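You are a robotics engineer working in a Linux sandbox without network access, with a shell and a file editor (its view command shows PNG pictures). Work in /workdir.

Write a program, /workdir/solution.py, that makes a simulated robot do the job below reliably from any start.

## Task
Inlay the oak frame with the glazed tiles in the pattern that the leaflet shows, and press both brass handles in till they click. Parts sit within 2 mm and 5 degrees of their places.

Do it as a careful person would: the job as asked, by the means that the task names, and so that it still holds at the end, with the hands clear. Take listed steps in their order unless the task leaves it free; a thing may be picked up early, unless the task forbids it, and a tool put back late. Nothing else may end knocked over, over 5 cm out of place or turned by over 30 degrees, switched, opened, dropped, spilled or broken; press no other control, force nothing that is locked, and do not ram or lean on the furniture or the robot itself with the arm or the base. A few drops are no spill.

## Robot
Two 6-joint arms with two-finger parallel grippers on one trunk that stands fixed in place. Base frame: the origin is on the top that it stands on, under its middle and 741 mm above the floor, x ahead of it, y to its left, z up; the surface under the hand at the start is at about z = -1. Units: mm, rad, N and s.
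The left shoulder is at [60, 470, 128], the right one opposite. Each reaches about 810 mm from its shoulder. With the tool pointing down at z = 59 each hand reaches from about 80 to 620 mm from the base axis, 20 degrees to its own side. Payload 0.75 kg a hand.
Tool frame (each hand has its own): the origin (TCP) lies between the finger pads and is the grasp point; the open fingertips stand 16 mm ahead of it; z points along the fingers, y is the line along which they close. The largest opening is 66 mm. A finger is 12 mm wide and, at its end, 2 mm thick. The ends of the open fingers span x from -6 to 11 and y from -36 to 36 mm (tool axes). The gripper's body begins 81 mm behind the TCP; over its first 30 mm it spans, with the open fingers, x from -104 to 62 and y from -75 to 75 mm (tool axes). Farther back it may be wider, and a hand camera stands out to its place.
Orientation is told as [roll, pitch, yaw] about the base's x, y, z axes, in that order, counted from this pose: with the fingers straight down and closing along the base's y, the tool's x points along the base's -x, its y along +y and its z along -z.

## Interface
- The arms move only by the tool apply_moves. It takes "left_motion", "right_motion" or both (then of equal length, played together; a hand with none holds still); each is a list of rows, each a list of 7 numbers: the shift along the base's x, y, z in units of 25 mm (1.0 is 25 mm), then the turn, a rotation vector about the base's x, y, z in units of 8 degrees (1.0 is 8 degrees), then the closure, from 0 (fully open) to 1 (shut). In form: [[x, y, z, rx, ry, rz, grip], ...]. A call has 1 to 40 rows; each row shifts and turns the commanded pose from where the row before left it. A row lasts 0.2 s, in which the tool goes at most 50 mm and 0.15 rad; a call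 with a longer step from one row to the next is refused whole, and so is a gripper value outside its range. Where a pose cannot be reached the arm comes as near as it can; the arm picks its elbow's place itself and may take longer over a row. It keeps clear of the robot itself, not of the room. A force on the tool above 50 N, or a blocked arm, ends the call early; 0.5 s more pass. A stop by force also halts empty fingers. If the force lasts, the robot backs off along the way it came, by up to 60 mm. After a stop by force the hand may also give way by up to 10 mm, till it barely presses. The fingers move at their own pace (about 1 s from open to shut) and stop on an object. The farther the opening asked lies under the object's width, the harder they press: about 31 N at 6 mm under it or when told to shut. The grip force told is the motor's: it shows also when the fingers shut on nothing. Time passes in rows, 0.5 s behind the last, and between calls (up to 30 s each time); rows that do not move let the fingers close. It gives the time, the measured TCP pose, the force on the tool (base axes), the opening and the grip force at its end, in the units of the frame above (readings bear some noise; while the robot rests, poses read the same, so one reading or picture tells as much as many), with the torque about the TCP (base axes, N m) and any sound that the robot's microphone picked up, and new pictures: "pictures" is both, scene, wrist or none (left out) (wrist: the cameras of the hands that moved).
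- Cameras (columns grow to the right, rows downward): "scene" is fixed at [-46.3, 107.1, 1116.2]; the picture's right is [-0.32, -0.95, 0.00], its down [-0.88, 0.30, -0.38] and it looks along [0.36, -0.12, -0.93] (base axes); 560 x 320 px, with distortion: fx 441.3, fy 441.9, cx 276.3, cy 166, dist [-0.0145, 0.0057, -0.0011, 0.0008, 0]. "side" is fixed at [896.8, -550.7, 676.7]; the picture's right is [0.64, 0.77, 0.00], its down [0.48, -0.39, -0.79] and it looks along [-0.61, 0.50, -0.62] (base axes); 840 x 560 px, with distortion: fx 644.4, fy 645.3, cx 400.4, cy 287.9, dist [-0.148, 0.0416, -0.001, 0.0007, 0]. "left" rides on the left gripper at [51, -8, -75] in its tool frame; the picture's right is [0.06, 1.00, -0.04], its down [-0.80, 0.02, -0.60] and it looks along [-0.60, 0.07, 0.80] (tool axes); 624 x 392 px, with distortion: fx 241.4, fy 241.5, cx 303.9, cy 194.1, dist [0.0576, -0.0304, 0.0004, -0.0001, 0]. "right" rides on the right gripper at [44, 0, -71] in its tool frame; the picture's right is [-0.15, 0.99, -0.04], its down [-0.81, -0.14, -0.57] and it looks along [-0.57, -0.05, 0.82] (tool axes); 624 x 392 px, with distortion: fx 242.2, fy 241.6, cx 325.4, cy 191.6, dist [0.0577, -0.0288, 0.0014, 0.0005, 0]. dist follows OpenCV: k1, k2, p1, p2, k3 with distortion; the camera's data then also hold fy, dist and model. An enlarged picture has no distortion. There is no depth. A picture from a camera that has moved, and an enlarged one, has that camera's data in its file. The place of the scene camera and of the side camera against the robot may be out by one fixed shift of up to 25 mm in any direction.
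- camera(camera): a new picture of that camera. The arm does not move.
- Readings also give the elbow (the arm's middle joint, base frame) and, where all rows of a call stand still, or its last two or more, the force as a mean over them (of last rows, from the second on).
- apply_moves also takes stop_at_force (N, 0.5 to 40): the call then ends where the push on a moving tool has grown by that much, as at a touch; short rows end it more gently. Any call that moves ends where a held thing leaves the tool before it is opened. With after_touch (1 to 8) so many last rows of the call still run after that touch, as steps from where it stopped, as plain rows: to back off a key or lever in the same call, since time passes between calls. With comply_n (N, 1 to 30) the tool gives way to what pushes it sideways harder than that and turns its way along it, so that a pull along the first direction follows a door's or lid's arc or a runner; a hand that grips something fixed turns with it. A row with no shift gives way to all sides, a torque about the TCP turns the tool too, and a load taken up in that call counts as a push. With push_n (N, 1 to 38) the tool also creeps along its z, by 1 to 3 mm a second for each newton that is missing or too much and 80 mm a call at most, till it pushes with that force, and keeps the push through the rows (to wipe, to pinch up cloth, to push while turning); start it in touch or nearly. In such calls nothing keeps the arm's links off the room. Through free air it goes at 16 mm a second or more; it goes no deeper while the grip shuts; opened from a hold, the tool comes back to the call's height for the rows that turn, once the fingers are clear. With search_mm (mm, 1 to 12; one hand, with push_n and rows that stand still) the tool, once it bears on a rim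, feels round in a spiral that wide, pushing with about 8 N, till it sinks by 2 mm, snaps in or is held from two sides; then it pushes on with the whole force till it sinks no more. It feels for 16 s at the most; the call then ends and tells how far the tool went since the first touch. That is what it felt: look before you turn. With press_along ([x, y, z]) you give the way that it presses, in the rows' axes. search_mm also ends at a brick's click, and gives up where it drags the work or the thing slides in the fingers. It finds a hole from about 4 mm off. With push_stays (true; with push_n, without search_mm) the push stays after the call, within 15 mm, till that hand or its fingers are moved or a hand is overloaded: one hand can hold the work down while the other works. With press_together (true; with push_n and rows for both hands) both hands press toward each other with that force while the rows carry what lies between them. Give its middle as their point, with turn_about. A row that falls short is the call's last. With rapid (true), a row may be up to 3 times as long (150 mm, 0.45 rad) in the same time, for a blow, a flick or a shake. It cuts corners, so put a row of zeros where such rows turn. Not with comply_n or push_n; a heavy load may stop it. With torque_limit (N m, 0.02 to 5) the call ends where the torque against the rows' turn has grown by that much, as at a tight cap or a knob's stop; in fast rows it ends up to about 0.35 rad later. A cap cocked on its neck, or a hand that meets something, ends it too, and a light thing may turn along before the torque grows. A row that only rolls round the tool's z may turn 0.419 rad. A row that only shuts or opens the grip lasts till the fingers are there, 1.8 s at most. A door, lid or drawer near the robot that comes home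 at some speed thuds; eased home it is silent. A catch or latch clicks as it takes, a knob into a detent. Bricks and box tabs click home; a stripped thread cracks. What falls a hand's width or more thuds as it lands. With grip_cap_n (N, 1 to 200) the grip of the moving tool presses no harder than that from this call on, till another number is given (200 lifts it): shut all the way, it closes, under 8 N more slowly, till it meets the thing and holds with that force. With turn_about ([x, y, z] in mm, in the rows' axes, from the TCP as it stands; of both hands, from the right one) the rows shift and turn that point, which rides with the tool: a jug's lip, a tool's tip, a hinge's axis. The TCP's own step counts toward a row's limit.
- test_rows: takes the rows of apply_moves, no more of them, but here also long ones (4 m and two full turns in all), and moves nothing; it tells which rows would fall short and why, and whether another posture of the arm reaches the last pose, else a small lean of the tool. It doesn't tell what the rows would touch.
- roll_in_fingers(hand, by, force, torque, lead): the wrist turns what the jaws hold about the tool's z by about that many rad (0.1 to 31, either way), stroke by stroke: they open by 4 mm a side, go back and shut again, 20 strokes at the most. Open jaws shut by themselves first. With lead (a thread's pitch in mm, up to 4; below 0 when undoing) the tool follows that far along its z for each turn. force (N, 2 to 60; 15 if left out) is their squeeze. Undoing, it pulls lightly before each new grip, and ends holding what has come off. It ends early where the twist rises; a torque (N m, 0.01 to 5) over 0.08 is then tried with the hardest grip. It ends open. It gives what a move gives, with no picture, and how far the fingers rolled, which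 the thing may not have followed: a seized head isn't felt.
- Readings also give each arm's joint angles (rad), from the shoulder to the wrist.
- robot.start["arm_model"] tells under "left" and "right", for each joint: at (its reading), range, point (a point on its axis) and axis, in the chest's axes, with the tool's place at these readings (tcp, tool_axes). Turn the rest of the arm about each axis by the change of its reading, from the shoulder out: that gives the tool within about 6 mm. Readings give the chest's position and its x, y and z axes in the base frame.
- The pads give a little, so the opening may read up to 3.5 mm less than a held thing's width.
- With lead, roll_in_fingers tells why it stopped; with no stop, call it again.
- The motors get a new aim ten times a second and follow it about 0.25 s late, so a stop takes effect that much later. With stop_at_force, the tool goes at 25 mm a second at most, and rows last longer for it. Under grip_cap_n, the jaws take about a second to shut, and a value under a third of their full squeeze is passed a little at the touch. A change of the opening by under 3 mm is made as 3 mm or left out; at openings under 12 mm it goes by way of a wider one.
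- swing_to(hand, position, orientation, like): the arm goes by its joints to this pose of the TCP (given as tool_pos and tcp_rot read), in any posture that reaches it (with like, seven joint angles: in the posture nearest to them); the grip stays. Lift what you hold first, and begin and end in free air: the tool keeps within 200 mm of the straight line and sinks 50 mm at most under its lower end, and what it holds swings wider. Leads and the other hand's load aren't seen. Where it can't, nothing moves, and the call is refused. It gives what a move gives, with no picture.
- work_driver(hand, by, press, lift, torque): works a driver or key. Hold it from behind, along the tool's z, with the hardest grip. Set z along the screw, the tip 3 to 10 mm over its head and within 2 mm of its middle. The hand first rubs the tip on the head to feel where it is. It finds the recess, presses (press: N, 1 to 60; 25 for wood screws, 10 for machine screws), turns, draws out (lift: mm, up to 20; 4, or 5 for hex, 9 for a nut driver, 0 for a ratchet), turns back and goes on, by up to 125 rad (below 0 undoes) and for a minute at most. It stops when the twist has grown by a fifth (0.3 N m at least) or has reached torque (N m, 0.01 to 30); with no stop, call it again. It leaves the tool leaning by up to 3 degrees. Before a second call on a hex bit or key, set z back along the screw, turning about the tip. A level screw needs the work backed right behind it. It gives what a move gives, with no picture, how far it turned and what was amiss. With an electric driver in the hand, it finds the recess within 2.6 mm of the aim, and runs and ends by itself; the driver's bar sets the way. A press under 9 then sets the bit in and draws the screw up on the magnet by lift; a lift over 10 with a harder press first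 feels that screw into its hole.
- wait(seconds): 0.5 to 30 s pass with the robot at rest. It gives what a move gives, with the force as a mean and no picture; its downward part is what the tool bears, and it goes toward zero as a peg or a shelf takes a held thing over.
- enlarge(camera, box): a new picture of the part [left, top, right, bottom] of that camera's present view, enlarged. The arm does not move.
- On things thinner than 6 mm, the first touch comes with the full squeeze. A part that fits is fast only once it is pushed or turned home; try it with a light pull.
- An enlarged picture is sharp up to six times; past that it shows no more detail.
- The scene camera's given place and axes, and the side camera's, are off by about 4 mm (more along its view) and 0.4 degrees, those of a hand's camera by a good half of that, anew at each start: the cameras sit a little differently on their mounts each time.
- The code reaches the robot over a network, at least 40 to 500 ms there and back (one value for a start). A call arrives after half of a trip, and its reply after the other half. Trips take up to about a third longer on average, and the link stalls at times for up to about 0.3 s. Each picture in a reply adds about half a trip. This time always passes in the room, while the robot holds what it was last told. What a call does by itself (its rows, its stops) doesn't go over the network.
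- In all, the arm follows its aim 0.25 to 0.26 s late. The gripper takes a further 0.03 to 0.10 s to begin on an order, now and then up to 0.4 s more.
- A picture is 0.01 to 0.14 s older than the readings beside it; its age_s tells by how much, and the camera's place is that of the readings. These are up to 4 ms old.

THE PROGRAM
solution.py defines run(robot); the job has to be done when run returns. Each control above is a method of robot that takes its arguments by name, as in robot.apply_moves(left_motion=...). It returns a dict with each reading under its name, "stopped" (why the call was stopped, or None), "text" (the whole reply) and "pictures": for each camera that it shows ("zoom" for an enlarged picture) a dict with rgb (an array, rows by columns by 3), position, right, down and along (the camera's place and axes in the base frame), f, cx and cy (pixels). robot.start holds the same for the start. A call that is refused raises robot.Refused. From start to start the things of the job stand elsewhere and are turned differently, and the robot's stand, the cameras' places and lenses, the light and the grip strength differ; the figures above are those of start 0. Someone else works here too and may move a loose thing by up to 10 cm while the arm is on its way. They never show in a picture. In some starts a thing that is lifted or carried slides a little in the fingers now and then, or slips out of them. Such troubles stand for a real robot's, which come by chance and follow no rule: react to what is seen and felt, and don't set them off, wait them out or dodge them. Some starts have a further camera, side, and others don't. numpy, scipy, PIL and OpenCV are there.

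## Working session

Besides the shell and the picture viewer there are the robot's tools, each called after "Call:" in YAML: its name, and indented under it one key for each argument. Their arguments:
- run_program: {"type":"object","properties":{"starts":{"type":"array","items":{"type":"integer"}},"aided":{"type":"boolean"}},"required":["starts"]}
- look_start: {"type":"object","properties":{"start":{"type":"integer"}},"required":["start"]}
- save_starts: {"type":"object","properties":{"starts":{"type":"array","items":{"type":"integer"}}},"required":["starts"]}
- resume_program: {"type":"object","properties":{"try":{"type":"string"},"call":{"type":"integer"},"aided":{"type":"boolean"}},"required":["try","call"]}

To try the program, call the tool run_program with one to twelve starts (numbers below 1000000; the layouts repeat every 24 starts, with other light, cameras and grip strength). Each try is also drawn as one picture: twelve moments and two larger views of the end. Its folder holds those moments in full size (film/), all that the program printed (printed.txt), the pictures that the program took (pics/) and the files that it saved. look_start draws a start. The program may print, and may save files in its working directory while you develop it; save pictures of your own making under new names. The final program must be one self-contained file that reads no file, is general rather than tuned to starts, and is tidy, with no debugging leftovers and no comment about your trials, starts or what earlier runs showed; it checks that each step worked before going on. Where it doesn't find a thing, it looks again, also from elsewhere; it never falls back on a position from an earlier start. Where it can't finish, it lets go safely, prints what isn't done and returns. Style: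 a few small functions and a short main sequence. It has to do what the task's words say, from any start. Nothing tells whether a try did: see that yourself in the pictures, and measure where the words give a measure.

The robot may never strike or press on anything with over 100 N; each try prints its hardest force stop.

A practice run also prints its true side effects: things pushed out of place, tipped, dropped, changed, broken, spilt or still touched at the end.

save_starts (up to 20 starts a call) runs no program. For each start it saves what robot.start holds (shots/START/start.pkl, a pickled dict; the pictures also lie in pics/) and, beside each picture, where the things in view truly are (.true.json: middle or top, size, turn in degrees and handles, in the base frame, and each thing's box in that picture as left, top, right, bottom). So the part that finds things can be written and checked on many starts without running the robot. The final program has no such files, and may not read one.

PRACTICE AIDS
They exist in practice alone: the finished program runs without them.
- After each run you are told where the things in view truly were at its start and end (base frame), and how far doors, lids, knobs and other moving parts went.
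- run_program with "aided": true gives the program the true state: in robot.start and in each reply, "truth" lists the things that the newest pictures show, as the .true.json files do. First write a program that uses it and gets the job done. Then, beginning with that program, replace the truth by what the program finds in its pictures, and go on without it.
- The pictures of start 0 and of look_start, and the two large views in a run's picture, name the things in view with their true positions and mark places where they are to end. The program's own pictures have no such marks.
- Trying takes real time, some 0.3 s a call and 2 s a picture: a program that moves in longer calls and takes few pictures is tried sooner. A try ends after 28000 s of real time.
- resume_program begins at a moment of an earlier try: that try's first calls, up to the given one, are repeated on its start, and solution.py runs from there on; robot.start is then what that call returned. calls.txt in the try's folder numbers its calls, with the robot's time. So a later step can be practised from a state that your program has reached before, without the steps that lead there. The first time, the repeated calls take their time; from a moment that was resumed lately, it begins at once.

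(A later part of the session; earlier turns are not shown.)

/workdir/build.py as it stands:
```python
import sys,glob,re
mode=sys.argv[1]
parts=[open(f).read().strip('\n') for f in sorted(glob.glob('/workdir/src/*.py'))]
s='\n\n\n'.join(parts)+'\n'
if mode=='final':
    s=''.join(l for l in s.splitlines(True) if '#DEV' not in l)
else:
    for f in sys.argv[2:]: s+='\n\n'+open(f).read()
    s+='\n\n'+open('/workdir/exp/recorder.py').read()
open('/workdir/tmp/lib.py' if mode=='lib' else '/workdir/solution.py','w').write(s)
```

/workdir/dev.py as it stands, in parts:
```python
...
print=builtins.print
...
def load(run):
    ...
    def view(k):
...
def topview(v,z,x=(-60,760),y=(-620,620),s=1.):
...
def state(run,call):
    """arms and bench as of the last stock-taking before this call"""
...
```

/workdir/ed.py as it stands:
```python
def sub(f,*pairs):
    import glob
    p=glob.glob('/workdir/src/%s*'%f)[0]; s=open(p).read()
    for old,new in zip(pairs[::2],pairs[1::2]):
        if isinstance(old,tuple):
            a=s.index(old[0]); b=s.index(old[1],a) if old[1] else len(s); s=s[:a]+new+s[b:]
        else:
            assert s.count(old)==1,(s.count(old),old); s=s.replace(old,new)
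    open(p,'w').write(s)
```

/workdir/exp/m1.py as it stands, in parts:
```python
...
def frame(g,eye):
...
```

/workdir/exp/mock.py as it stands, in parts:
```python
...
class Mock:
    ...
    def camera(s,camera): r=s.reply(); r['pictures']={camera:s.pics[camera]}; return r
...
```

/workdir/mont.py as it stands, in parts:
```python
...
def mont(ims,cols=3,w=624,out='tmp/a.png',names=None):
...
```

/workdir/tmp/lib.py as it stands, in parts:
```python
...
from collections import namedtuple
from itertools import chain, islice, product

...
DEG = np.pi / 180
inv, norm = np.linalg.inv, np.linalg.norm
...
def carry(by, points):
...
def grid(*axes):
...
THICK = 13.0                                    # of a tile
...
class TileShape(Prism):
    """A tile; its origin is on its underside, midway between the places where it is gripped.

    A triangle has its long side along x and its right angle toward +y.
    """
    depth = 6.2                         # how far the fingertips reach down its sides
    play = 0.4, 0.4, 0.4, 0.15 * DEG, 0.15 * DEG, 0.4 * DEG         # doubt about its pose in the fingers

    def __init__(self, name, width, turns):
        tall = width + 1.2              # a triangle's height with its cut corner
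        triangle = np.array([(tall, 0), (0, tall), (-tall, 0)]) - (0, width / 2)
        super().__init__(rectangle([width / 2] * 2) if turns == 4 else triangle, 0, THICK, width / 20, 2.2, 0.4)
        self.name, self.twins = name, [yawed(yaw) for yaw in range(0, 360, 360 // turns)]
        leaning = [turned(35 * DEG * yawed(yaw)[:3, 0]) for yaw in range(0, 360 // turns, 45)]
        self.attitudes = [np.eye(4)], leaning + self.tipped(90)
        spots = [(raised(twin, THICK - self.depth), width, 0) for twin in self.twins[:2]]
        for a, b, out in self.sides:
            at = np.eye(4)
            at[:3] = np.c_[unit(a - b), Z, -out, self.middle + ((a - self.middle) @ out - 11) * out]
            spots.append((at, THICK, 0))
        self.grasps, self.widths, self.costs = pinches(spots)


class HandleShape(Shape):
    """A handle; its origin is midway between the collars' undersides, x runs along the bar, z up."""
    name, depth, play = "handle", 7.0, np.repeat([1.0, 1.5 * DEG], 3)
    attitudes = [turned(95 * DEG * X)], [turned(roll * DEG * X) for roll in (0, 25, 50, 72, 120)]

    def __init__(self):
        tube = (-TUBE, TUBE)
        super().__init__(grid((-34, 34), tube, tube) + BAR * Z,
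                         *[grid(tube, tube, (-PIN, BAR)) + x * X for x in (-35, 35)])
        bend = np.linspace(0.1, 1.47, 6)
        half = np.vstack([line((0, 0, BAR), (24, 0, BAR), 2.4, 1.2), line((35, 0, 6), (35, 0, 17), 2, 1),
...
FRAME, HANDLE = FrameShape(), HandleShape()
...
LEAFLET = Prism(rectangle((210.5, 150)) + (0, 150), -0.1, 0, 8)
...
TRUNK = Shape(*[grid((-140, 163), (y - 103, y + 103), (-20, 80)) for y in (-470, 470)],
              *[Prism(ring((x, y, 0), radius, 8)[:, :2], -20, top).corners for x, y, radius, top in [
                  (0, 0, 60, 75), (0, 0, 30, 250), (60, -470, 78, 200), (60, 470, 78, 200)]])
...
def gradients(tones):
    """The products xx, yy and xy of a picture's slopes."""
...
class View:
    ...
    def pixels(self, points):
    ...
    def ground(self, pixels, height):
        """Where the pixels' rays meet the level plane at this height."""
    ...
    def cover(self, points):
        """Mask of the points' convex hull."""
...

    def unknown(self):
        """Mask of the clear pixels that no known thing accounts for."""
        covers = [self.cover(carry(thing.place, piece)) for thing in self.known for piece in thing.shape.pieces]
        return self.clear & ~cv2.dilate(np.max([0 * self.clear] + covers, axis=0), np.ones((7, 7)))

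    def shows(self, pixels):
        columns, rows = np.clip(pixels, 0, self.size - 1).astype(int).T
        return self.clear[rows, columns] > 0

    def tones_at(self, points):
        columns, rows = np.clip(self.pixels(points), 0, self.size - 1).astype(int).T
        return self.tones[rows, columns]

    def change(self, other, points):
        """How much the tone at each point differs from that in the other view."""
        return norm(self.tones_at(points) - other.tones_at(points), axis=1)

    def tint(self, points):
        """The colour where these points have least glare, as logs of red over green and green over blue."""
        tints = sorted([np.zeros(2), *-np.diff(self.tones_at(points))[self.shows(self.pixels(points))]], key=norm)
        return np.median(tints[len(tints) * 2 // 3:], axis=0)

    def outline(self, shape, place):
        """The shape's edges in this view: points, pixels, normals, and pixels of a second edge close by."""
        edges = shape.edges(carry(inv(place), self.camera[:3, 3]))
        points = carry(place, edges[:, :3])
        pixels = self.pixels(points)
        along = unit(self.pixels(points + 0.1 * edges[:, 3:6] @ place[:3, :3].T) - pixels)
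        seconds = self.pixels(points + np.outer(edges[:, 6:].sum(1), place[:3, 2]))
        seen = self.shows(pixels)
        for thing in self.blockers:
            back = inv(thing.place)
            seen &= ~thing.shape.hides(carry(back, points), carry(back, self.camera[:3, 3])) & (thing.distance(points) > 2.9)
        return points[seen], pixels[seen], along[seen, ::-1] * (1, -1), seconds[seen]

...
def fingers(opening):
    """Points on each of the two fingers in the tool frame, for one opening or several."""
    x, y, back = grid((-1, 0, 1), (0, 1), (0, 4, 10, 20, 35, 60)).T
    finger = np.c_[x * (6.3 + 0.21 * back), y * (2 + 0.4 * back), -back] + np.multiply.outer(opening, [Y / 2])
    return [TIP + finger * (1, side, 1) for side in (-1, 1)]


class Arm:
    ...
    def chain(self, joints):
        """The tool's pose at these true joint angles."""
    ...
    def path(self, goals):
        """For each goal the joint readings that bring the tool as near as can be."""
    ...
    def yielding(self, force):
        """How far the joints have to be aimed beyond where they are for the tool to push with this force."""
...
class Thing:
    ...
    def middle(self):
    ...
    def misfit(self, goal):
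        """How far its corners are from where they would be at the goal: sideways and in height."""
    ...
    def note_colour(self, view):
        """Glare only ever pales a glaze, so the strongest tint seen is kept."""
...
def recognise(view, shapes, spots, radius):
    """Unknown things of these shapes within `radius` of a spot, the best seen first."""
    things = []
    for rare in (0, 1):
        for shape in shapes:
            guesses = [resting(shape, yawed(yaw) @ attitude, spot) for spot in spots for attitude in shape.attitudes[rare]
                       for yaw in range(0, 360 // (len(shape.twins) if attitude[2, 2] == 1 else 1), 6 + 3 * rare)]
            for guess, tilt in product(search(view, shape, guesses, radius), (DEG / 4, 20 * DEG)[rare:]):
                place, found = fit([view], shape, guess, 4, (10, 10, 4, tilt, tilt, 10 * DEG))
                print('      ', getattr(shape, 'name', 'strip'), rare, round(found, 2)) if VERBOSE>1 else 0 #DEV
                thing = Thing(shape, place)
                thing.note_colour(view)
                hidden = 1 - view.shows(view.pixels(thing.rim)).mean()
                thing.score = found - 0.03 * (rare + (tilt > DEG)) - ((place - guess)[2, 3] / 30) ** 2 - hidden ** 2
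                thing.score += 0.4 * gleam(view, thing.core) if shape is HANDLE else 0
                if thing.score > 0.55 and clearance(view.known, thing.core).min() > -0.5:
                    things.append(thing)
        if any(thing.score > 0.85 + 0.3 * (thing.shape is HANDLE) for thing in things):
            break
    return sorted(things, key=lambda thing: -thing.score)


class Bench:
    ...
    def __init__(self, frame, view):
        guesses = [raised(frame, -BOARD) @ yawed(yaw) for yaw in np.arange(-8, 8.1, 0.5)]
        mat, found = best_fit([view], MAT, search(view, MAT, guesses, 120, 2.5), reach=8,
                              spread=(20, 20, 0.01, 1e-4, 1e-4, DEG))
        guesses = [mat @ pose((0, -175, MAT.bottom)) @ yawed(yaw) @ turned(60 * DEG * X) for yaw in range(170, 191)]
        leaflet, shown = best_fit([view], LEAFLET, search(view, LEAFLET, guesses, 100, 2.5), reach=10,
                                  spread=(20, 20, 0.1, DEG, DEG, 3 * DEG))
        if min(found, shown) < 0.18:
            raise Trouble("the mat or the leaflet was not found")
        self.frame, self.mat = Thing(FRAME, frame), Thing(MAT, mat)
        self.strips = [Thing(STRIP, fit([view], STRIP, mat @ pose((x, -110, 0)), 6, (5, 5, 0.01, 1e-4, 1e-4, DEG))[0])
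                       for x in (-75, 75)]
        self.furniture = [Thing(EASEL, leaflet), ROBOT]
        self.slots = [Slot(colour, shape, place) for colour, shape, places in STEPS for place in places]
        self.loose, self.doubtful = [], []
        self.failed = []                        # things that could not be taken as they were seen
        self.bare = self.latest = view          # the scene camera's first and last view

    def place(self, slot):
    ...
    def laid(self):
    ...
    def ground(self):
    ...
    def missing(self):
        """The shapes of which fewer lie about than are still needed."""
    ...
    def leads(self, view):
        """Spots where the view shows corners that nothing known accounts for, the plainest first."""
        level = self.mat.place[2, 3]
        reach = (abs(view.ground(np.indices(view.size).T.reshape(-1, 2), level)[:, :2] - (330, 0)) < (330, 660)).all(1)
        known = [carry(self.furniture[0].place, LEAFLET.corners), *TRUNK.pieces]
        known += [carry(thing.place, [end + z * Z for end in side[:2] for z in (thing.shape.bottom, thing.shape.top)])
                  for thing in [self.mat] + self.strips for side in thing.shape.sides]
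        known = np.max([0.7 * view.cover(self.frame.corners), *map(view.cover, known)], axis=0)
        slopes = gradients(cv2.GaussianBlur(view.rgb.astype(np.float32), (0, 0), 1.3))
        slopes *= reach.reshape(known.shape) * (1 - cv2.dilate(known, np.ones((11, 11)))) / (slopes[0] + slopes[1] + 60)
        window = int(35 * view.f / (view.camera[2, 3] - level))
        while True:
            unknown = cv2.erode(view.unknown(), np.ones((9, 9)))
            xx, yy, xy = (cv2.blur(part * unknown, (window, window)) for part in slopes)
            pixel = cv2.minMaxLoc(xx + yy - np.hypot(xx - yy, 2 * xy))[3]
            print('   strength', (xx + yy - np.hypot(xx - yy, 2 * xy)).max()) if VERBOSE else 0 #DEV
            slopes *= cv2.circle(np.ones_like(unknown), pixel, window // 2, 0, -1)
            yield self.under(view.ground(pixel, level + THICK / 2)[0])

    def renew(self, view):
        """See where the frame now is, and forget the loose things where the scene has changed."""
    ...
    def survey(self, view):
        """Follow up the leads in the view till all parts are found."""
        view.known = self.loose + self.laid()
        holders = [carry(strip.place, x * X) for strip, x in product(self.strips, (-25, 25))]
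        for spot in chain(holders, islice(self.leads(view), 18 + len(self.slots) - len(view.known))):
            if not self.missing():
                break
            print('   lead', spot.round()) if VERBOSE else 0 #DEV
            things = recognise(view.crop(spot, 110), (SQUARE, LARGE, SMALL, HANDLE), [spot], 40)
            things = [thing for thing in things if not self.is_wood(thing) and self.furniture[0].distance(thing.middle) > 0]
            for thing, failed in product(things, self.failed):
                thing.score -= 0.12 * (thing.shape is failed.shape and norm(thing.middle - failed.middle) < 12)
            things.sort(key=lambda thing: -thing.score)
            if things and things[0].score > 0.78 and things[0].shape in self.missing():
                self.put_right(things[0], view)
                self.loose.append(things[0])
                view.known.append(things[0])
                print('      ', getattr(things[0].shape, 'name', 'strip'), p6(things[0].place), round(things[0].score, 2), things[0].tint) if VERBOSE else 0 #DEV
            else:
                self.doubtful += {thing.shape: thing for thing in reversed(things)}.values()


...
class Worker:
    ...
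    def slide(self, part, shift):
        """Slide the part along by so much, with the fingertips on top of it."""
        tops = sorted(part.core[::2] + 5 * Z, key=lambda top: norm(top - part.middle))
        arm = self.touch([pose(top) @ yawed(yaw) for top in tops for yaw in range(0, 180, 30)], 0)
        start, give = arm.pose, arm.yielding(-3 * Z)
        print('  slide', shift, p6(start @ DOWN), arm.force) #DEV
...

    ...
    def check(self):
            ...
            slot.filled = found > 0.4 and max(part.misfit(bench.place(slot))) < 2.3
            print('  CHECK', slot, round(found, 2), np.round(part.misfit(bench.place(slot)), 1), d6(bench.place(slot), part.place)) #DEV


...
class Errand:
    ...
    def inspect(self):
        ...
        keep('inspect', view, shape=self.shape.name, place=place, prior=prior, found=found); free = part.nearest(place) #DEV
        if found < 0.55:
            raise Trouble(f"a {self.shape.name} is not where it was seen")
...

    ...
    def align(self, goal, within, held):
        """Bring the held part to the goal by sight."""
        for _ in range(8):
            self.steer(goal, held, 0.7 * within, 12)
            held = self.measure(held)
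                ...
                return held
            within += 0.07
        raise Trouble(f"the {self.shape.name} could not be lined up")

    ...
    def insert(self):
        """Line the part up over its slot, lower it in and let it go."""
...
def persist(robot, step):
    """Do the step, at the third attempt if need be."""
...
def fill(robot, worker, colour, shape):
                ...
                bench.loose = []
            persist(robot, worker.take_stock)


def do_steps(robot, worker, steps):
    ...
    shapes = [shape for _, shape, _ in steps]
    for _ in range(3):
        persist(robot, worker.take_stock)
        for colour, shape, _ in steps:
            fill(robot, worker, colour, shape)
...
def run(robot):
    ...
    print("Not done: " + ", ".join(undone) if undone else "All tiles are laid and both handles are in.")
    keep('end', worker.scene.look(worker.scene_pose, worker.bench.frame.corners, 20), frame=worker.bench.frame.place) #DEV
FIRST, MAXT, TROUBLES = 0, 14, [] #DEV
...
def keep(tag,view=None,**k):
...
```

```bash
cd /workdir && python3 - <<'E'
from ed import sub
sub('20',('    def unknown(self):','    def tones_at'),'''    def unknown(self):
        """Mask of the clear pixels that no known thing accounts for; on a tile's top there may be something new."""
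        covers = [self.cover(carry(thing.place, piece)) & ~(self.cover(thing.core) * (thing.shape is not HANDLE))
                  for thing in self.known for piece in thing.shape.pieces]
        return self.clear & ~cv2.dilate(np.max([0 * self.clear] + covers, axis=0), np.ones((7, 7)))

    def sample(self, image, pixels):
        columns, rows = np.clip(pixels, 0, self.size - 1).astype(int).T
        return image[rows, columns]

''',
('        columns, rows = np.clip(self.pixels(points)','    def change'),'''        return self.sample(self.tones, self.pixels(points))

''',
'self.shows(self.pixels(points))]','self.sample(self.clear, self.pixels(points)) > 0]',
'seen = self.shows(pixels)','seen = self.sample(self.clear, pixels) > 0')
sub('50','''    things = []
    for rare''','''    things, unknown = [], view.unknown()
    for rare''',
'''                hidden = 1 - view.shows(view.pixels(thing.rim)).mean()
                thing.score = found - 0.03 * (rare + (tilt > DEG)) - ((place - guess)[2, 3] / 30) ** 2 - hidden ** 2
''','''                shown, new = (view.sample(mask, view.pixels(thing.rim)).mean() for mask in (view.clear, unknown))
                thing.score = found - 0.03 * (rare + (tilt > DEG)) - ((place - guess)[2, 3] / 30) ** 2 - (1 - shown) ** 2
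''',
'if thing.score > 0.55 and clearance','if thing.score > 0.55 and new > 0.2 and clearance',
('        level = self.mat.place[2, 3]\n        reach','        known = [carry(self.furn'),'''        level = self.mat.place[2, 3]
        points = view.ground(np.indices(view.size).T.reshape(-1, 2), level + THICK)
        changed = self.latest.change(self.bare, points).reshape(view.clear.shape) > 0.25
        weights = 1 + 5 * cv2.dilate(cv2.erode(changed.astype(np.uint8), np.ones((7, 7))), np.ones((15, 15)))
        weights *= (abs(points[:, :2] - (330, 0)) < (330, 660)).all(1).reshape(weights.shape)
''',
'reach.reshape(known.shape) * (1','weights * (1',
'''that nothing known accounts for, the plainest first."""''','''that nothing known accounts for, plain and new ones first."""''')
sub('30','''grid((-1, 0, 1), (0, 1), (0, 4, 10, 20, 35, 60)).T''','''np.vstack([grid((-1, 0, 1), (0, 1), (0, 4, 10, 20, 35, 60)), grid((-0.5, 0.5), (0, 1), [0])]).T''')
sub('70','''arm.yielding(-3 * Z)''','''arm.yielding(-(3 + norm(shift) / 25) * Z)''',
'''            print('  CHECK',''','''            if found > 0.4 and not slot.filled:
                part.note_colour(views[0])
                bench.loose.append(part)
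            print('  CHECK',''')
sub('80','if found < 0.55:','if found < 0.72 - 0.025 * self.failures:',
'''        for _ in range(8):
            self.steer''','''        for attempt in range(8):
            self.steer''',
'''            within += 0.07
''','''            if attempt and max(self.part.misfit(goal)) > 4:
                break
            within += 0.07
''',
'''    for _ in range(3):
        persist(robot, worker.take_stock)
        for colour''','''    persist(robot, worker.take_stock)
    for _ in range(3):
        for colour''',
'''    keep('end', worker''','''    if worker: keep('end', worker''')
E
grep -n "shows(" src/* exp/mock.py dev.py;  OMP_NUM_THREADS=1 python3 exp/t_resurvey.py 020_start85:590 020_start85:933 020_start85:1083 020_start85:1184 020_start75:820 020_start72:625 020_start73:755 020_start80:969 2>&1 | grep leads
```

```text
020_start85:590 leads 15 16s [] [('large triangle', [381.0, 118.0, 27.0, -19.0, -2.0, 91.0], 0.95)] DOUBT [('sm', [123.0, 635.0], 0.71)]
020_start85:1083 leads 10 9s [] [('handle', [471.0, 52.0, 24.0, 104.0, 2.0, -140.0], 1.01), ('handle', [473.0, 166.0, 21.0, -3.0, -2.0, 141.0], 0.8), ('small triangle', [402.0, 376.0, 12.0, -0.0, 0.0, -27.0], 0.96), ('large triangle', [248.0, 484.0, 12.0, -0.0, 0.0, 175.0], 0.95), ('small triangle', [438.0, 292.0, 12.0, 0.0, 0.0, -66.0], 0.95), ('large triangle', [363.0, 269.0, 12.0, 0.0, 0.0, -83.0], 0.97), ('large triangle', [533.0, -251.0, 4.0, -13.0, -12.0, -134.0], 0.86)] DOUBT []
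020_start85:933 leads 30 30s ['large triangle'] [('handle', [471.0, 52.0, 19.0, 95.0, -0.0, -141.0], 1.12), ('handle', [474.0, 166.0, 21.0, -2.0, -1.0, 138.0], 0.91), ('small triangle', [437.0, 292.0, 12.0, 0.0, 0.0, -66.0], 0.95), ('large triangle', [362.0, 269.0, 12.0, 0.0, 0.0, -83.0], 0.97), ('small triangle', [401.0, 376.0, 12.0, -0.0, 0.0, -25.0], 0.95), ('large triangle', [248.0, 484.0, 12.0, -0.0, 0.0, 175.0], 0.95), ('small triangle', [404.0, -121.0, 12.0, -0.0, -0.0, 167.0], 0.98)] DOUBT [('sm', [123.0, 633.0], 0.69), ('sm', [122.0, 631.0], 0.72), ('sm', [122.0, 631.0], 0.72)]
020_start85:1184 leads 7 7s [] [('large triangle', [406.0, 107.0, 22.0, -0.0, -0.0, 89.0], 0.96)] DOUBT []
020_start75:820 leads 5 5s [] [('large triangle', [395.0, 205.0, 8.0, -0.0, 0.0, 122.0], 0.95)] DOUBT []
020_start72:625 leads 5 5s [] [('large triangle', [338.0, -186.0, 12.0, 0.0, 0.0, 164.0], 0.97)] DOUBT []
020_start73:755 leads 5 5s [] [('small triangle', [485.0, -212.0, 9.0, 0.0, -0.0, 90.0], 0.98)] DOUBT []
020_start80:969 leads 0 0s [] [] DOUBT []
```

```bash
cd /workdir && OMP_NUM_THREADS=1 python3 exp/t_resurvey.py 020_start85:933 2>&1 | tr -s ' ' | grep -v 'triangle\|handle' | sed 's/strength 0\.\(...\)[0-9]*/.\1/; s/lead//' | tr '\n' ' ' | cut -c1-1200; cat > exp/t_chg.py <<'E'
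import sys; sys.path.insert(0,"/workdir")
from dev import *
st,rec,K,view=load('020_start85'); S=[k for k in K if k['tag']=='scan']; print([k['call'] for k in S])
arms,b=state('020_start85',932)
a,c=[view(k) for k in S if k['call']<=933][-2:]
print([round(float(c.change(a,t.rim).mean()),3) for t in b.loose])
b.frame.place=K[0]['frame']; b.renew(c); c.known=b.loose+b.laid()
pts=c.ground(np.indices(c.size).T.reshape(-1,2),b.mat.place[2,3]+13)
ch=c.change(b.bare,pts).reshape(c.clear.shape)>.25
ch=cv2.dilate(cv2.erode(ch.astype(np.uint8),np.ones((7,7))),np.ones((15,15)))
ims=[]
for m in (ch,cv2.erode(c.unknown(),np.ones((9,9)))):
    r=c.rgb; c.rgb=(r*(.4+.6*m[...,None])).astype(np.uint8); ims.append(topview(c,25,(150,520),(-250,350),1.2)); c.rgb=r
mont(ims,2,720)
E
python3 exp/t_chg.py
```

```text
 renew 0.69 [ 0.1 0. 0. -0. -0. 0. ]  renew 0.68 [ 4.7 -0.5 0. -0. -0. -0.3]   [468. -25. 12.]   [467. 25. 12.]   [467. 125. 12.]   [467. 175. 12.]  strength 1.0633571   [124. 639. -0.]  .846   [433. 294. 12.]  .795   [358. 244. 12.]  .759   [391. 374. 12.]  .437   [152. 647. -0.]  .325   [329. 542. -0.]  .303   [453. 125. 12.]  .276   [ 508. -560. -0.]  .275   [150. 647. -0.]  .275   [452. -43. 12.]  .268   [ 635. -551. -0.]  .258   [ 207. -570. -0.]  .258   [227. 494. 12.]  .257   [ 359. -551. -0.]  .217   [585. 351. -0.]  .213   [149. 647. -0.]  .211   [ 333. -572. -0.]  .209   [237. 647. -0.]  .206   [182. 362. -0.]  .197   [123. 638. -0.]  .193   [ 113. -183. -0.]  .190   [ 398. -118. 12.]  .189   [149. 647. -0.]  .189   [149. 647. -0.]  .189   [149. 647. -0.]  .189   [149. 647. -0.] 
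[83, 590, 711, 933, 1083, 1184, 1576, 1652]
[0.201, 0.137, 0.218, 0.311, 0.125, 0.135, 0.086, 0.137, 0.015, 0.011]
  renew 0.68 [ 4.7 -0.5  0.  -0.  -0.  -0.3]
```

View /workdir/tmp/a.png

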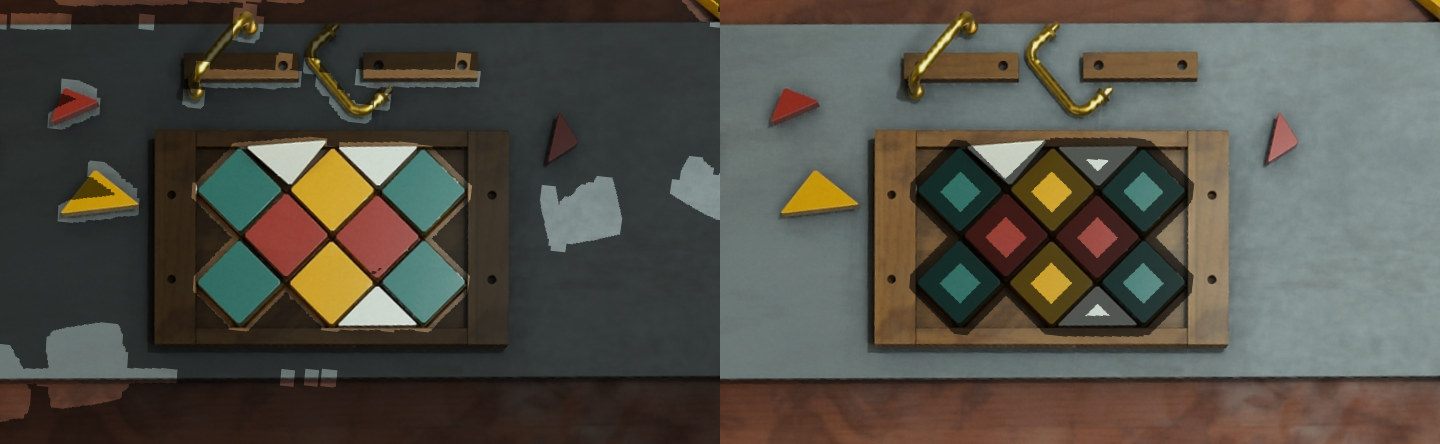

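```bash
cd /workdir && cat > exp/t_chg.py <<'E'
import sys; sys.path.insert(0,"/workdir")
from dev import *
st,rec,K,view=load('020_start85'); S=[k for k in K if k['tag']=='scan']; V=[view(k) for k in S]
arms,b=state('020_start85',932)
print([(t.shape.name[:2],t.middle[:2].round().tolist()) for t in b.loose])
for a,c,k in zip(V,V[1:5],S[1:]):
    print(k['call'],[round(float(c.change(a,t.rim).mean()),2) for t in b.loose], np.round(cv2.phaseCorrelate(a.values[300:900,800:1600,1],c.values[300:900,800:1600,1])[0],2), np.median(c.tones-a.tones,axis=(0,1)).round(3))
a,c=V[2:4]; r=cv2.absdiff(a.rgb,c.rgb); c.rgb=np.clip(r*4.,0,255).astype(np.uint8)
mont([topview(c,25,(50,720),(-550,650),.8)],1,960)
E
python3 exp/t_chg.py
```

```text
[('ha', [460.0, 64.0]), ('ha', [472.0, 166.0]), ('la', [357.0, 269.0]), ('la', [247.0, 488.0]), ('sm', [399.0, 374.0]), ('sm', [433.0, 291.0]), ('sm', [404.0, -118.0]), ('la', [530.0, -248.0]), ('sm', [308.0, -400.0]), ('la', [596.0, -616.0])]
590 [0.02, 0.02, 0.02, 0.01, 0.02, 0.02, 0.02, 0.03, 0.03, 0.01] [ 0.02 -0.13] [0. 0. 0.]
711 [0.02, 0.03, 0.02, 0.01, 0.02, 0.01, 0.02, 0.02, 0.01, 0.01] [-0.04  0.03] [ 0. -0. -0.]
933 [0.2, 0.14, 0.22, 0.31, 0.12, 0.13, 0.09, 0.14, 0.02, 0.01] [ 0.04 -0.42] [0. 0. 0.]
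1083 [0.17, 0.12, 0.19, 0.16, 0.13, 0.12, 0.07, 0.1, 0.01, 0.01] [ 0.03 -0.31] [ 0. -0. -0.]
```

View /workdir/tmp/a.png

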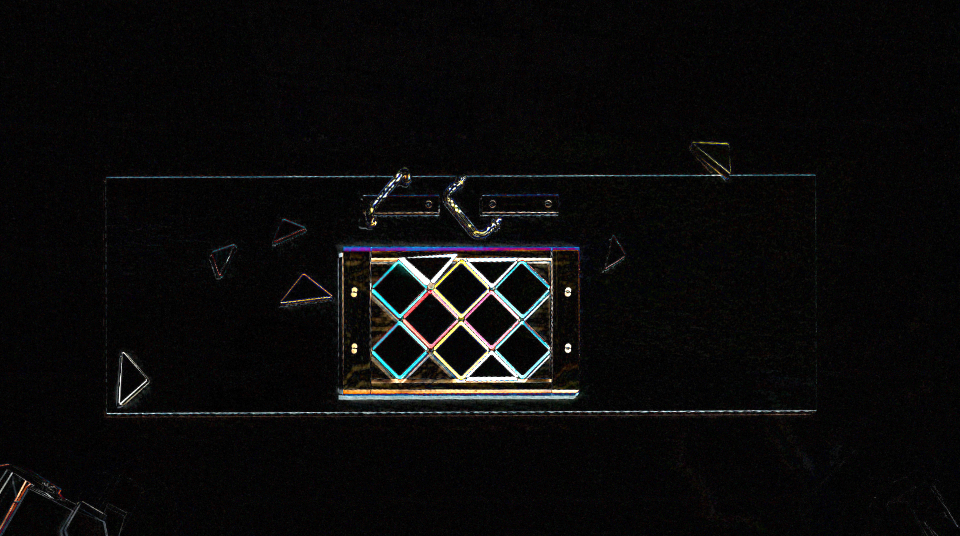

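```bash
cd /workdir && python3 - <<'E'
from ed import sub
sub('50',('        level = self.mat.place[2, 3]\n        points','        while True:'),'''        level = self.mat.place[2, 3]
        points = view.ground(np.indices(view.size).T.reshape(-1, 2), level + THICK)
        reach = (abs(points[:, :2] - (330, 0)) < (330, 660)).all(1).reshape(view.clear.shape)
        changed = np.uint8(self.latest.change(self.bare, points) > 0.25).reshape(reach.shape)
        changed = cv2.dilate(cv2.erode(changed, np.ones((7, 7))), np.ones((15, 15)))
        known = [carry(self.furniture[0].place, LEAFLET.corners), *TRUNK.pieces]
        known += [carry(thing.place, [end + z * Z for end in side[:2] for z in (thing.shape.bottom, thing.shape.top)])
                  for thing in [self.mat] + self.strips for side in thing.shape.sides]
        known = np.max([0.7 * view.cover(self.frame.corners), *map(view.cover, known)], axis=0)
        slopes = gradients(cv2.GaussianBlur(view.rgb.astype(np.float32), (0, 0), 1.3))
        slopes *= reach * (1 - cv2.dilate(known, np.ones((11, 11)))) / (slopes[0] + slopes[1] + 60)
        slopes[:2] += 5 * changed * slopes[:2].sum(0)       # where the scene has changed, any edge will do
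        window = int(35 * view.f / (view.camera[2, 3] - level))
''','window // 2, 0, -1','int(0.65 * window), 0, -1')
E
OMP_NUM_THREADS=1 python3 exp/t_resurvey.py 020_start85:590 020_start85:933 020_start85:1083 020_start85:1184 2>&1 | grep leads | sed 's/\.0,/,/g; s/ triangle//g' | cut -c1-600
```

```text
020_start85:590 leads 6 6s [] [('large', [375, 122, 39, -6, -20, 95.0], 0.95)] DOUBT []
020_start85:1083 leads 9 7s [] [('handle', [471, 52, 24, 104, 2, -140.0], 1.01), ('handle', [473, 166, 21, -3, -2, 141.0], 0.8), ('small', [402, 376, 12, -0, 0, -26.0], 0.96), ('large', [533, -251, 4, -13, -11, -134.0], 0.86), ('large', [363, 269, 12, 0, 0, -83.0], 0.97), ('small', [438, 292, 12, 0, 0, -66.0], 0.95), ('large', [248, 484, 12, -0, 0, 175.0], 0.95)] DOUBT []
020_start85:1184 leads 6 6s [] [('large', [406, 107, 21, -0, -0, 89.0], 0.97)] DOUBT []
020_start85:933 leads 30 28s ['small'] [('handle', [471, 52, 19, 95, -0, -141.0], 1.12), ('handle', [474, 166, 21, -2, -1, 138.0], 0.91), ('large', [362, 269, 12, 0, 0, -83.0], 0.97), ('small', [437, 292, 12, 0, 0, -66.0], 0.95), ('large', [532, -251, 4, -13, -12, -135.0], 0.86), ('small', [401, 376, 12, -0, 0, -24.0], 0.95), ('large', [385, 110, 22, -18, -2, 94.0], 0.95)] DOUBT [('sm', [123, 633.0], 0.7), ('sm', [122, 631.0], 0.72), ('la', [249, 488.0], 0.95)]
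```

```bash
cd /workdir && python3 - <<'E'
from ed import sub
sub('00','from itertools','from copy import copy\nfrom itertools')
sub('10','''    depth = 6.2                         # how far''','''    sure = 0.87                         # the score from which a sighting is beyond doubt
    depth = 6.2                         # how far''',
'name, depth, play = "handle", 7.0,','name, sure, depth, play = "handle", 1.15, 7.0,')
sub('50','thing.score > 0.85 + 0.3 * (thing.shape is HANDLE)','thing.score > thing.shape.sure',
'''        self.bare = self.latest = view          # the scene camera's first and last view
''','''        self.first = self.latest = view         # the scene camera's views
        self.bare = copy(view)                  # the first one again, to be moved along with the frame
''',
'''        changed = np.uint8(self.latest.change(self.bare, points) > 0.25).reshape(reach.shape)
        changed = cv2.dilate(cv2.erode(changed, np.ones((7, 7))), np.ones((15, 15)))
''','''        changed = np.minimum(self.latest.change(self.first, points), self.latest.change(self.bare, points)) > 0.25
        changed = cv2.dilate(cv2.erode(np.uint8(changed).reshape(reach.shape), np.ones((7, 7))), np.ones((15, 15)))
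''',
'''        for spot in chain(holders, islice(self.leads(view), 18 + len(self.slots) - len(view.known))):
            if not self.missing():
''','''        for count, spot in enumerate(chain(holders, islice(self.leads(view), 18 + len(self.slots) - len(view.known)))):
            if count > 7 and not self.missing():
''',
'''            if things and things[0].score > 0.78 and things[0].shape in self.missing():
''','''            if things and things[0].score > (0.78 if things[0].shape in self.missing() else things[0].shape.sure):
''')
E
OMP_NUM_THREADS=1 python3 exp/t_resurvey.py 020_start85:933 020_start85:1083 2>&1 | grep leads | sed 's/\.0,/,/g; s/ triangle//g' | cut -c1-600; OMP_NUM_THREADS=1 python3 exp/t_survey.py 020_start72 020_start73 020_start75 020_start80 020_start81 020_start85 | grep -v renew
```

```text
020_start85:933 leads 26 26s [] [('handle', [471, 52, 19, 95, -0, -141.0], 1.12), ('handle', [474, 166, 21, -2, -1, 138.0], 0.91), ('large', [385, 110, 22, -18, -2, 94.0], 0.95), ('large', [362, 269, 12, 0, 0, -83.0], 0.97), ('large', [248, 484, 12, -0, 0, 175.0], 0.95), ('small', [401, 376, 12, -0, 0, -25.0], 0.93), ('small', [437, 292, 12, 0, 0, -66.0], 0.95), ('small', [404, -121, 12, -0, -0, 167.0], 0.98)] DOUBT []
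020_start85:1083 leads 29 30s ['large'] [('handle', [471, 52, 24, 104, 2, -140.0], 1.01), ('handle', [473, 166, 21, -3, -2, 141.0], 0.8), ('large', [363, 269, 12, 0, 0, -83.0], 0.97), ('large', [248, 484, 12, -0, 0, 175.0], 0.95), ('small', [402, 376, 12, -0, 0, -26.0], 0.96), ('small', [438, 292, 12, 0, 0, -66.0], 0.95)] DOUBT [('la', [398, 108.0], 0.72), ('la', [401, 107.0], 0.71)]
t73 29 26s 20 [] bha107/94 bha119/95 wla89/94 rsq87 | DOUBT rsm69/96 wla68/91 wsq76/90
t80 31 27s 20 [] bha88 bha102/95 | DOUBT 
t81 27 23s 20 [] bha91/71 bha94/94 rsq82/16 | DOUBT 
t72 29 24s 20 [] bha93/94 bha85/96 | DOUBT bha78/94
t75 42 37s 18 ['large triangle', 'square'] bha94 bha95/94 rsm90 rsq85/21 tsq88 tsq88/18 | DOUBT tsq73/35 tsq75/30 wsq65/34 yla71
t85 42 36s 18 ['square', 'small triangle'] bha115/95 bha84 yla89/17 tsq85/32 | DOUBT rsm72
```

```bash
cd /workdir && cat mk.sh; ./mk.sh 5 '5 slip'; python3 build.py dev
```

```text
#!/bin/bash
cd /workdir
(OMP_NUM_THREADS=1 timeout 550 python3 exp/mock.py ${1:-5} > tmp/m1.txt 2>&1 & OMP_NUM_THREADS=1 timeout 550 python3 exp/mock.py ${2:-5 stand slip} > tmp/m2.txt 2>&1; wait); for f in tmp/m1.txt tmp/m2.txt; do grep -E 'TROUBLE|slid' $f | cut -c1-110 | head -8; echo seated $(grep -c SEAT $f) undone $(grep 'Not done' $f | tr ',' '\n' | grep -cE 'small|handle'); tail -4 $f | grep -vE 'CHECK|Not done' | cut -c1-200; done
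seated 8 undone 0
cpu 77.52322483062744 calls 173
TROUBLE the small triangle was lost from sight ['insert', 'align', 'measure', 'track']
seated 8 undone 0
cpu 84.32161617279053 calls 173
```

Call:
run_program:
  starts: [98,100,101,102,103,106,107,108,110,115,116,119]

```text
start 98: the program ran to its end; ended at 1201 s after 1222 calls; force stops 0; side effects: none; picture: runs/021_start98/film.png
truly, at the start (base frame, mm): red square tile middle [380.0, -309.0, 17.0], turned 10.0 degrees; red square tile middle [363.0, -392.0, 17.0], turned -56.0 degrees; yellow square tile middle [394.0, 474.0, 17.0], turned 80.0 degrees; yellow square tile middle [298.0, -153.0, 17.0], turned 67.0 degrees; teal square tile middle [242.0, -330.0, 17.0], turned -63.0 degrees; teal square tile middle [161.0, 290.0, 11.0], turned -117.0 degrees; teal square tile middle [262.0, 233.0, 17.0], turned -88.0 degrees; teal square tile middle [340.0, 346.0, 17.0], turned -13.0 degrees; white large triangle tile middle [516.0, -241.0, 5.0], turned 144.0 degrees; white large triangle tile middle [316.0, 252.0, 17.0], turned -83.0 degrees; white large triangle tile middle [121.0, -227.0, 5.0], turned -65.0 degrees; white large triangle tile middle [484.0, 338.0, 17.0], turned 9.0 degrees; yellow large triangle tile middle [471.0, -373.0, 17.0], turned -142.0 degrees; yellow large triangle tile middle [225.0, 443.0, 17.0], turned -28.0 degrees; red small triangle tile middle [425.0, -188.0, 17.0], turned 80.0 degrees; red small triangle tile middle [487.0, 405.0, 17.0], turned 46.0 degrees
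truly, at the end (base frame, mm): red square tile middle [304.0, 0.0, 27.0], turned 45.0 degrees; red square tile middle [302.0, 76.0, 27.0], turned -45.0 degrees; yellow square tile middle [266.0, 38.0, 27.0], turned 45.0 degrees; yellow square tile middle [341.0, 38.0, 27.0], turned 46.0 degrees; teal square tile middle [265.0, -39.0, 27.0], turned -45.0 degrees; teal square tile middle [340.0, 114.0, 27.0], turned -45.0 degrees; teal square tile middle [265.0, 113.0, 27.0], turned -135.0 degrees; teal square tile middle [341.0, -38.0, 27.0], turned -45.0 degrees; white large triangle tile middle [360.0, 76.0, 27.0], turned 90.0 degrees; white large triangle tile middle [245.0, 75.0, 27.0], turned -89.0 degrees; white large triangle tile middle [361.0, 0.0, 27.0], turned 90.0 degrees; white large triangle tile middle [245.0, -1.0, 27.0], turned -89.0 degrees; yellow large triangle tile middle [304.0, -58.0, 27.0], turned 1.0 degrees; yellow large triangle tile middle [303.0, 134.0, 27.0], turned -180.0 degrees; red small triangle tile middle [363.0, -59.0, 27.0], turned 90.0 degrees; red small triangle tile middle [244.0, 134.0, 27.0], turned -90.0 degrees

start 100: the program ran to its end; ended at 1257 s after 1249 calls; force stops 0; side effects: none; picture: runs/021_start100/film.png
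truly, at the start (base frame, mm): red square tile middle [370.0, -531.0, 0.0], turned 150.0 degrees; red square tile middle [537.0, -318.0, 8.0], turned 19.0 degrees; yellow square tile middle [248.0, -382.0, 12.0], turned 97.0 degrees; yellow square tile middle [346.0, -241.0, 12.0], turned -94.0 degrees; teal square tile middle [343.0, 420.0, 12.0], turned -36.0 degrees; teal square tile middle [129.0, 208.0, 0.0], turned -131.0 degrees; teal square tile middle [256.0, 164.0, 12.0], turned 22.0 degrees; teal square tile middle [454.0, 312.0, 12.0], turned -53.0 degrees; white large triangle tile middle [426.0, -406.0, 12.0], turned -112.0 degrees; white large triangle tile middle [357.0, 313.0, 12.0], turned 64.0 degrees; white large triangle tile middle [339.0, 177.0, 12.0], turned -102.0 degrees; white large triangle tile middle [241.0, 279.0, 12.0], turned 86.0 degrees; yellow large triangle tile middle [347.0, -355.0, 12.0], turned 88.0 degrees; yellow large triangle tile middle [260.0, -459.0, 12.0], turned 132.0 degrees; red small triangle tile middle [407.0, -222.0, 12.0], turned -14.0 degrees; red small triangle tile middle [457.0, 433.0, 0.0], turned 165.0 degrees
truly, at the end (base frame, mm): red square tile middle [301.0, 5.0, 22.0], turned -130.0 degrees; red square tile middle [308.0, -72.0, 22.0], turned 50.0 degrees; yellow square tile middle [266.0, -37.0, 22.0], turned 140.0 degrees; yellow square tile middle [343.0, -30.0, 22.0], turned -41.0 degrees; teal square tile middle [349.0, -105.0, 22.0], turned 140.0 degrees; teal square tile middle [336.0, 46.0, 22.0], turned -131.0 degrees; teal square tile middle [261.0, 38.0, 22.0], turned 50.0 degrees; teal square tile middle [273.0, -112.0, 22.0], turned -40.0 degrees; white large triangle tile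 middle [250.0, -77.0, 22.0], turned -85.0 degrees; white large triangle tile middle [359.0, 9.0, 22.0], turned 95.0 degrees; white large triangle tile middle [244.0, 1.0, 22.0], turned -85.0 degrees; white large triangle tile middle [365.0, -66.0, 22.0], turned 95.0 degrees; yellow large triangle tile middle [297.0, 62.0, 22.0], turned -174.0 degrees; yellow large triangle tile middle [312.0, -129.0, 22.0], turned 5.0 degrees; red small triangle tile middle [256.0, -135.0, 22.0], turned 5.0 degrees; red small triangle tile middle [238.0, 58.0, 22.0], turned -85.0 degrees

start 101: the program ran to its end; ended at 2213 s after 1546 calls; force stops 0; side effects: none; picture: runs/021_start101/film.png
truly, at the start (base frame, mm): red square tile middle [322.0, 430.0, 18.0], turned 96.0 degrees; red square tile middle [374.0, -428.0, 18.0], turned -2.0 degrees; yellow square tile middle [419.0, 398.0, 18.0], turned 151.0 degrees; yellow square tile middle [358.0, -190.0, 18.0], turned -162.0 degrees; teal square tile middle [246.0, -317.0, 18.0], turned 103.0 degrees; teal square tile middle [160.0, 233.0, 6.0], turned -72.0 degrees; teal square tile middle [237.0, 234.0, 18.0], turned -177.0 degrees; teal square tile middle [479.0, -269.0, 18.0], turned -33.0 degrees; white large triangle tile middle [317.0, 225.0, 18.0], turned 89.0 degrees; white large triangle tile middle [479.0, -401.0, 18.0], turned 102.0 degrees; white large triangle tile middle [306.0, -426.0, 18.0], turned -38.0 degrees; white large triangle tile middle [438.0, 307.0, 18.0], turned 41.0 degrees; yellow large triangle tile middle [230.0, 425.0, 18.0], turned -6.0 degrees; yellow large triangle tile middle [355.0, -300.0, 18.0], turned -150.0 degrees; red small triangle tile middle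 [498.0, -138.0, 18.0], turned 170.0 degrees; red small triangle tile middle [450.0, 464.0, 18.0], turned 84.0 degrees
truly, at the end (base frame, mm): red square tile middle [281.0, 46.0, 28.0], turned 45.0 degrees; red square tile middle [280.0, -30.0, 28.0], turned 45.0 degrees; yellow square tile middle [244.0, 9.0, 28.0], turned 44.0 degrees; yellow square tile middle [320.0, 7.0, 28.0], turned -136.0 degrees; teal square tile middle [318.0, -68.0, 28.0], turned 45.0 degrees; teal square tile middle [319.0, 84.0, 28.0], turned -45.0 degrees; teal square tile middle [244.0, 84.0, 28.0], turned -135.0 degrees; teal square tile middle [243.0, -68.0, 28.0], turned -46.0 degrees; white large triangle tile middle [339.0, 45.0, 28.0], turned 89.0 degrees; white large triangle tile middle [224.0, -30.0, 28.0], turned -91.0 degrees; white large triangle tile middle [338.0, -31.0, 28.0], turned 90.0 degrees; white large triangle tile middle [224.0, 46.0, 28.0], turned -90.0 degrees; yellow large triangle tile middle [282.0, 103.0, 28.0], turned 179.0 degrees; yellow large triangle tile middle [281.0, -87.0, 28.0], turned 0.0 degrees; red small triangle tile middle [340.0, -90.0, 28.0], turned 90.0 degrees; red small triangle tile middle [341.0, 104.0, 28.0], turned 180.0 degrees

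start 102: the program did not end by itself; ended at 102 s after 85 calls; force stops 0; side effects: none; picture: runs/021_start102/film.png
truly, at the start (base frame, mm): red square tile middle [460.0, -306.0, 17.0], turned 105.0 degrees; red square tile middle [425.0, 299.0, 17.0], turned -130.0 degrees; yellow square tile middle [317.0, 389.0, 17.0], turned -89.0 degrees; yellow square tile middle [357.0, -191.0, 17.0], turned -152.0 degrees; teal square tile middle [210.0, -295.0, 15.0], turned -110.0 degrees; teal square tile middle [218.0, 298.0, 17.0], turned 146.0 degrees; teal square tile middle [276.0, 232.0, 17.0], turned 171.0 degrees; teal square tile middle [478.0, -228.0, 17.0], turned -91.0 degrees; white large triangle tile middle [412.0, -325.0, 17.0], turned -35.0 degrees; white large triangle tile middle [374.0, 218.0, 17.0], turned 9.0 degrees; white large triangle tile middle [319.0, -413.0, 17.0], turned 174.0 degrees; white large triangle tile middle [254.0, 425.0, 17.0], turned -64.0 degrees; yellow large triangle tile middle [480.0, 358.0, 17.0], turned 122.0 degrees; yellow large triangle tile middle [497.0, -427.0, 17.0], turned 159.0 degrees; red small triangle tile middle [448.0, -130.0, 17.0], turned 124.0 degrees; red small triangle tile middle [424.0, 427.0, 17.0], turned -169.0 degrees
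truly, at the end (base frame, mm): red square tile middle [460.0, -306.0, 17.0], turned 105.0 degrees; red square tile middle [425.0, 299.0, 17.0], turned -130.0 degrees; yellow square tile middle [317.0, 389.0, 17.0], turned -89.0 degrees; yellow square tile middle [357.0, -191.0, 17.0], turned -152.0 degrees; teal square tile middle [210.0, -295.0, 15.0], turned -110.0 degrees; teal square tile middle [218.0, 298.0, 17.0], turned 146.0 degrees; teal square tile middle [276.0, 232.0, 17.0], turned 171.0 degrees; teal square tile middle [478.0, -228.0, 17.0], turned -91.0 degrees; white large triangle tile middle [412.0, -325.0, 17.0], turned -35.0 degrees; white large triangle tile middle [374.0, 218.0, 17.0], turned 9.0 degrees; white large triangle tile middle [319.0, -413.0, 17.0], turned 174.0 degrees; white large triangle tile middle [254.0, 425.0, 17.0], turned -64.0 degrees; yellow large triangle tile middle [480.0, 358.0, 17.0], turned 122.0 degrees; yellow large triangle tile middle [497.0, -427.0, 17.0], turned 159.0 degrees; red small triangle tile middle [448.0, -130.0, 17.0], turned 124.0 degrees; red small triangle tile middle [424.0, 427.0, 17.0], turned -169.0 degrees
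[15] left 170 70 True [ 0.46 -0.94  0.62  0.    0.    0.  ]
[15]    rms [0. 0. 0. 0. 0. 0.] [ 3.47 20.74  3.67 -0.01]
[17] left 130 0 True [-0.58 -0.47 -0.19 -0.   -0.    0.  ]
[17]    rms [0.04 0.05 0.06 0.25 0.05 0.24] [ 3.57 21.39  3.3  -0.01]
[19] left 110 -40 True [-0.14  0.17 -0.04  0.   -0.    0.  ]
[19]    rms [0.13 0.15 0.4  0.34 0.   0.36] [ 2.94 19.05  1.72 -0.  ]
[21] left 120 20 True [ 0.14  0.3  -0.1  -0.   -0.   -0.  ]
[21]    rms [0.22 0.19 0.59 0.25 0.19 0.34] [ 3.33 19.23  3.37 -0.  ]
[23] left 110 90 True [ 0.64 -0.77  0.31 -0.    0.   -0.  ]
[23]    rms [0.2  0.23 0.53 0.3  0.23 0.4 ] [ 3.49 19.26  3.01 -0.  ]
[25] left 70 100 True [ 0.71  0.18 -0.56  0.   -0.   -0.  ]
[25]    rms [0.41 0.39 0.56 0.34 0.29 0.31] [ 3.21 19.26  3.28 -0.  ]
[27] left 110 130 True [ 0.27 -0.21 -0.93 -0.01 -0.   -0.  ]
[27]    rms [0.47 0.39 0.5  0.33 0.34 0.31] [ 3.16 19.46  3.76 -0.  ]
[29] left 70 180 True [0.3  0.26 0.08 0.   0.   0.  ]
[29]    rms [0.42 0.42 0.5  0.38 0.36 0.27] [ 3.31 19.5   3.73 -0.  ]
[32] right 170 70 True [ 1.67  0.18  1.85  0.   -0.    0.  ]
[32]    rms [0.4  0.4  0.47 0.37 0.34 0.25] [ 3.68 19.66  3.69 -0.  ]
[34] right 130 0 True [ 0.63 -0.42 -0.19 -0.   -0.    0.  ]
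[34]    rms [0.38 0.39 0.45 0.35 0.34 0.24] [ 0.77 17.97  3.63 -0.01]
[36] right 110 -40 True [-0.66  0.23  0.16  0.   -0.    0.  ]
[36]    rms [0.41 0.39 0.48 0.37 0.42 0.3 ] [ 1.89 18.41  3.17 -0.01]
[38] right 120 20 True [-0.84  1.   -1.12 -0.   -0.    0.  ]
[38]    rms [0.5  0.45 0.58 0.47 0.36 0.26] [ 2.58 18.55  3.08 -0.  ]
[40] right 110 90 True [-0.03  0.02 -0.41  0.01  0.   -0.  ]
[40]    rms [0.49 0.5  0.61 0.47 0.34 0.31] [ 2.72 18.5   2.7  -0.  ]
[42] right 70 100 True [-0.25  0.64 -1.15 -0.    0.    0.  ]
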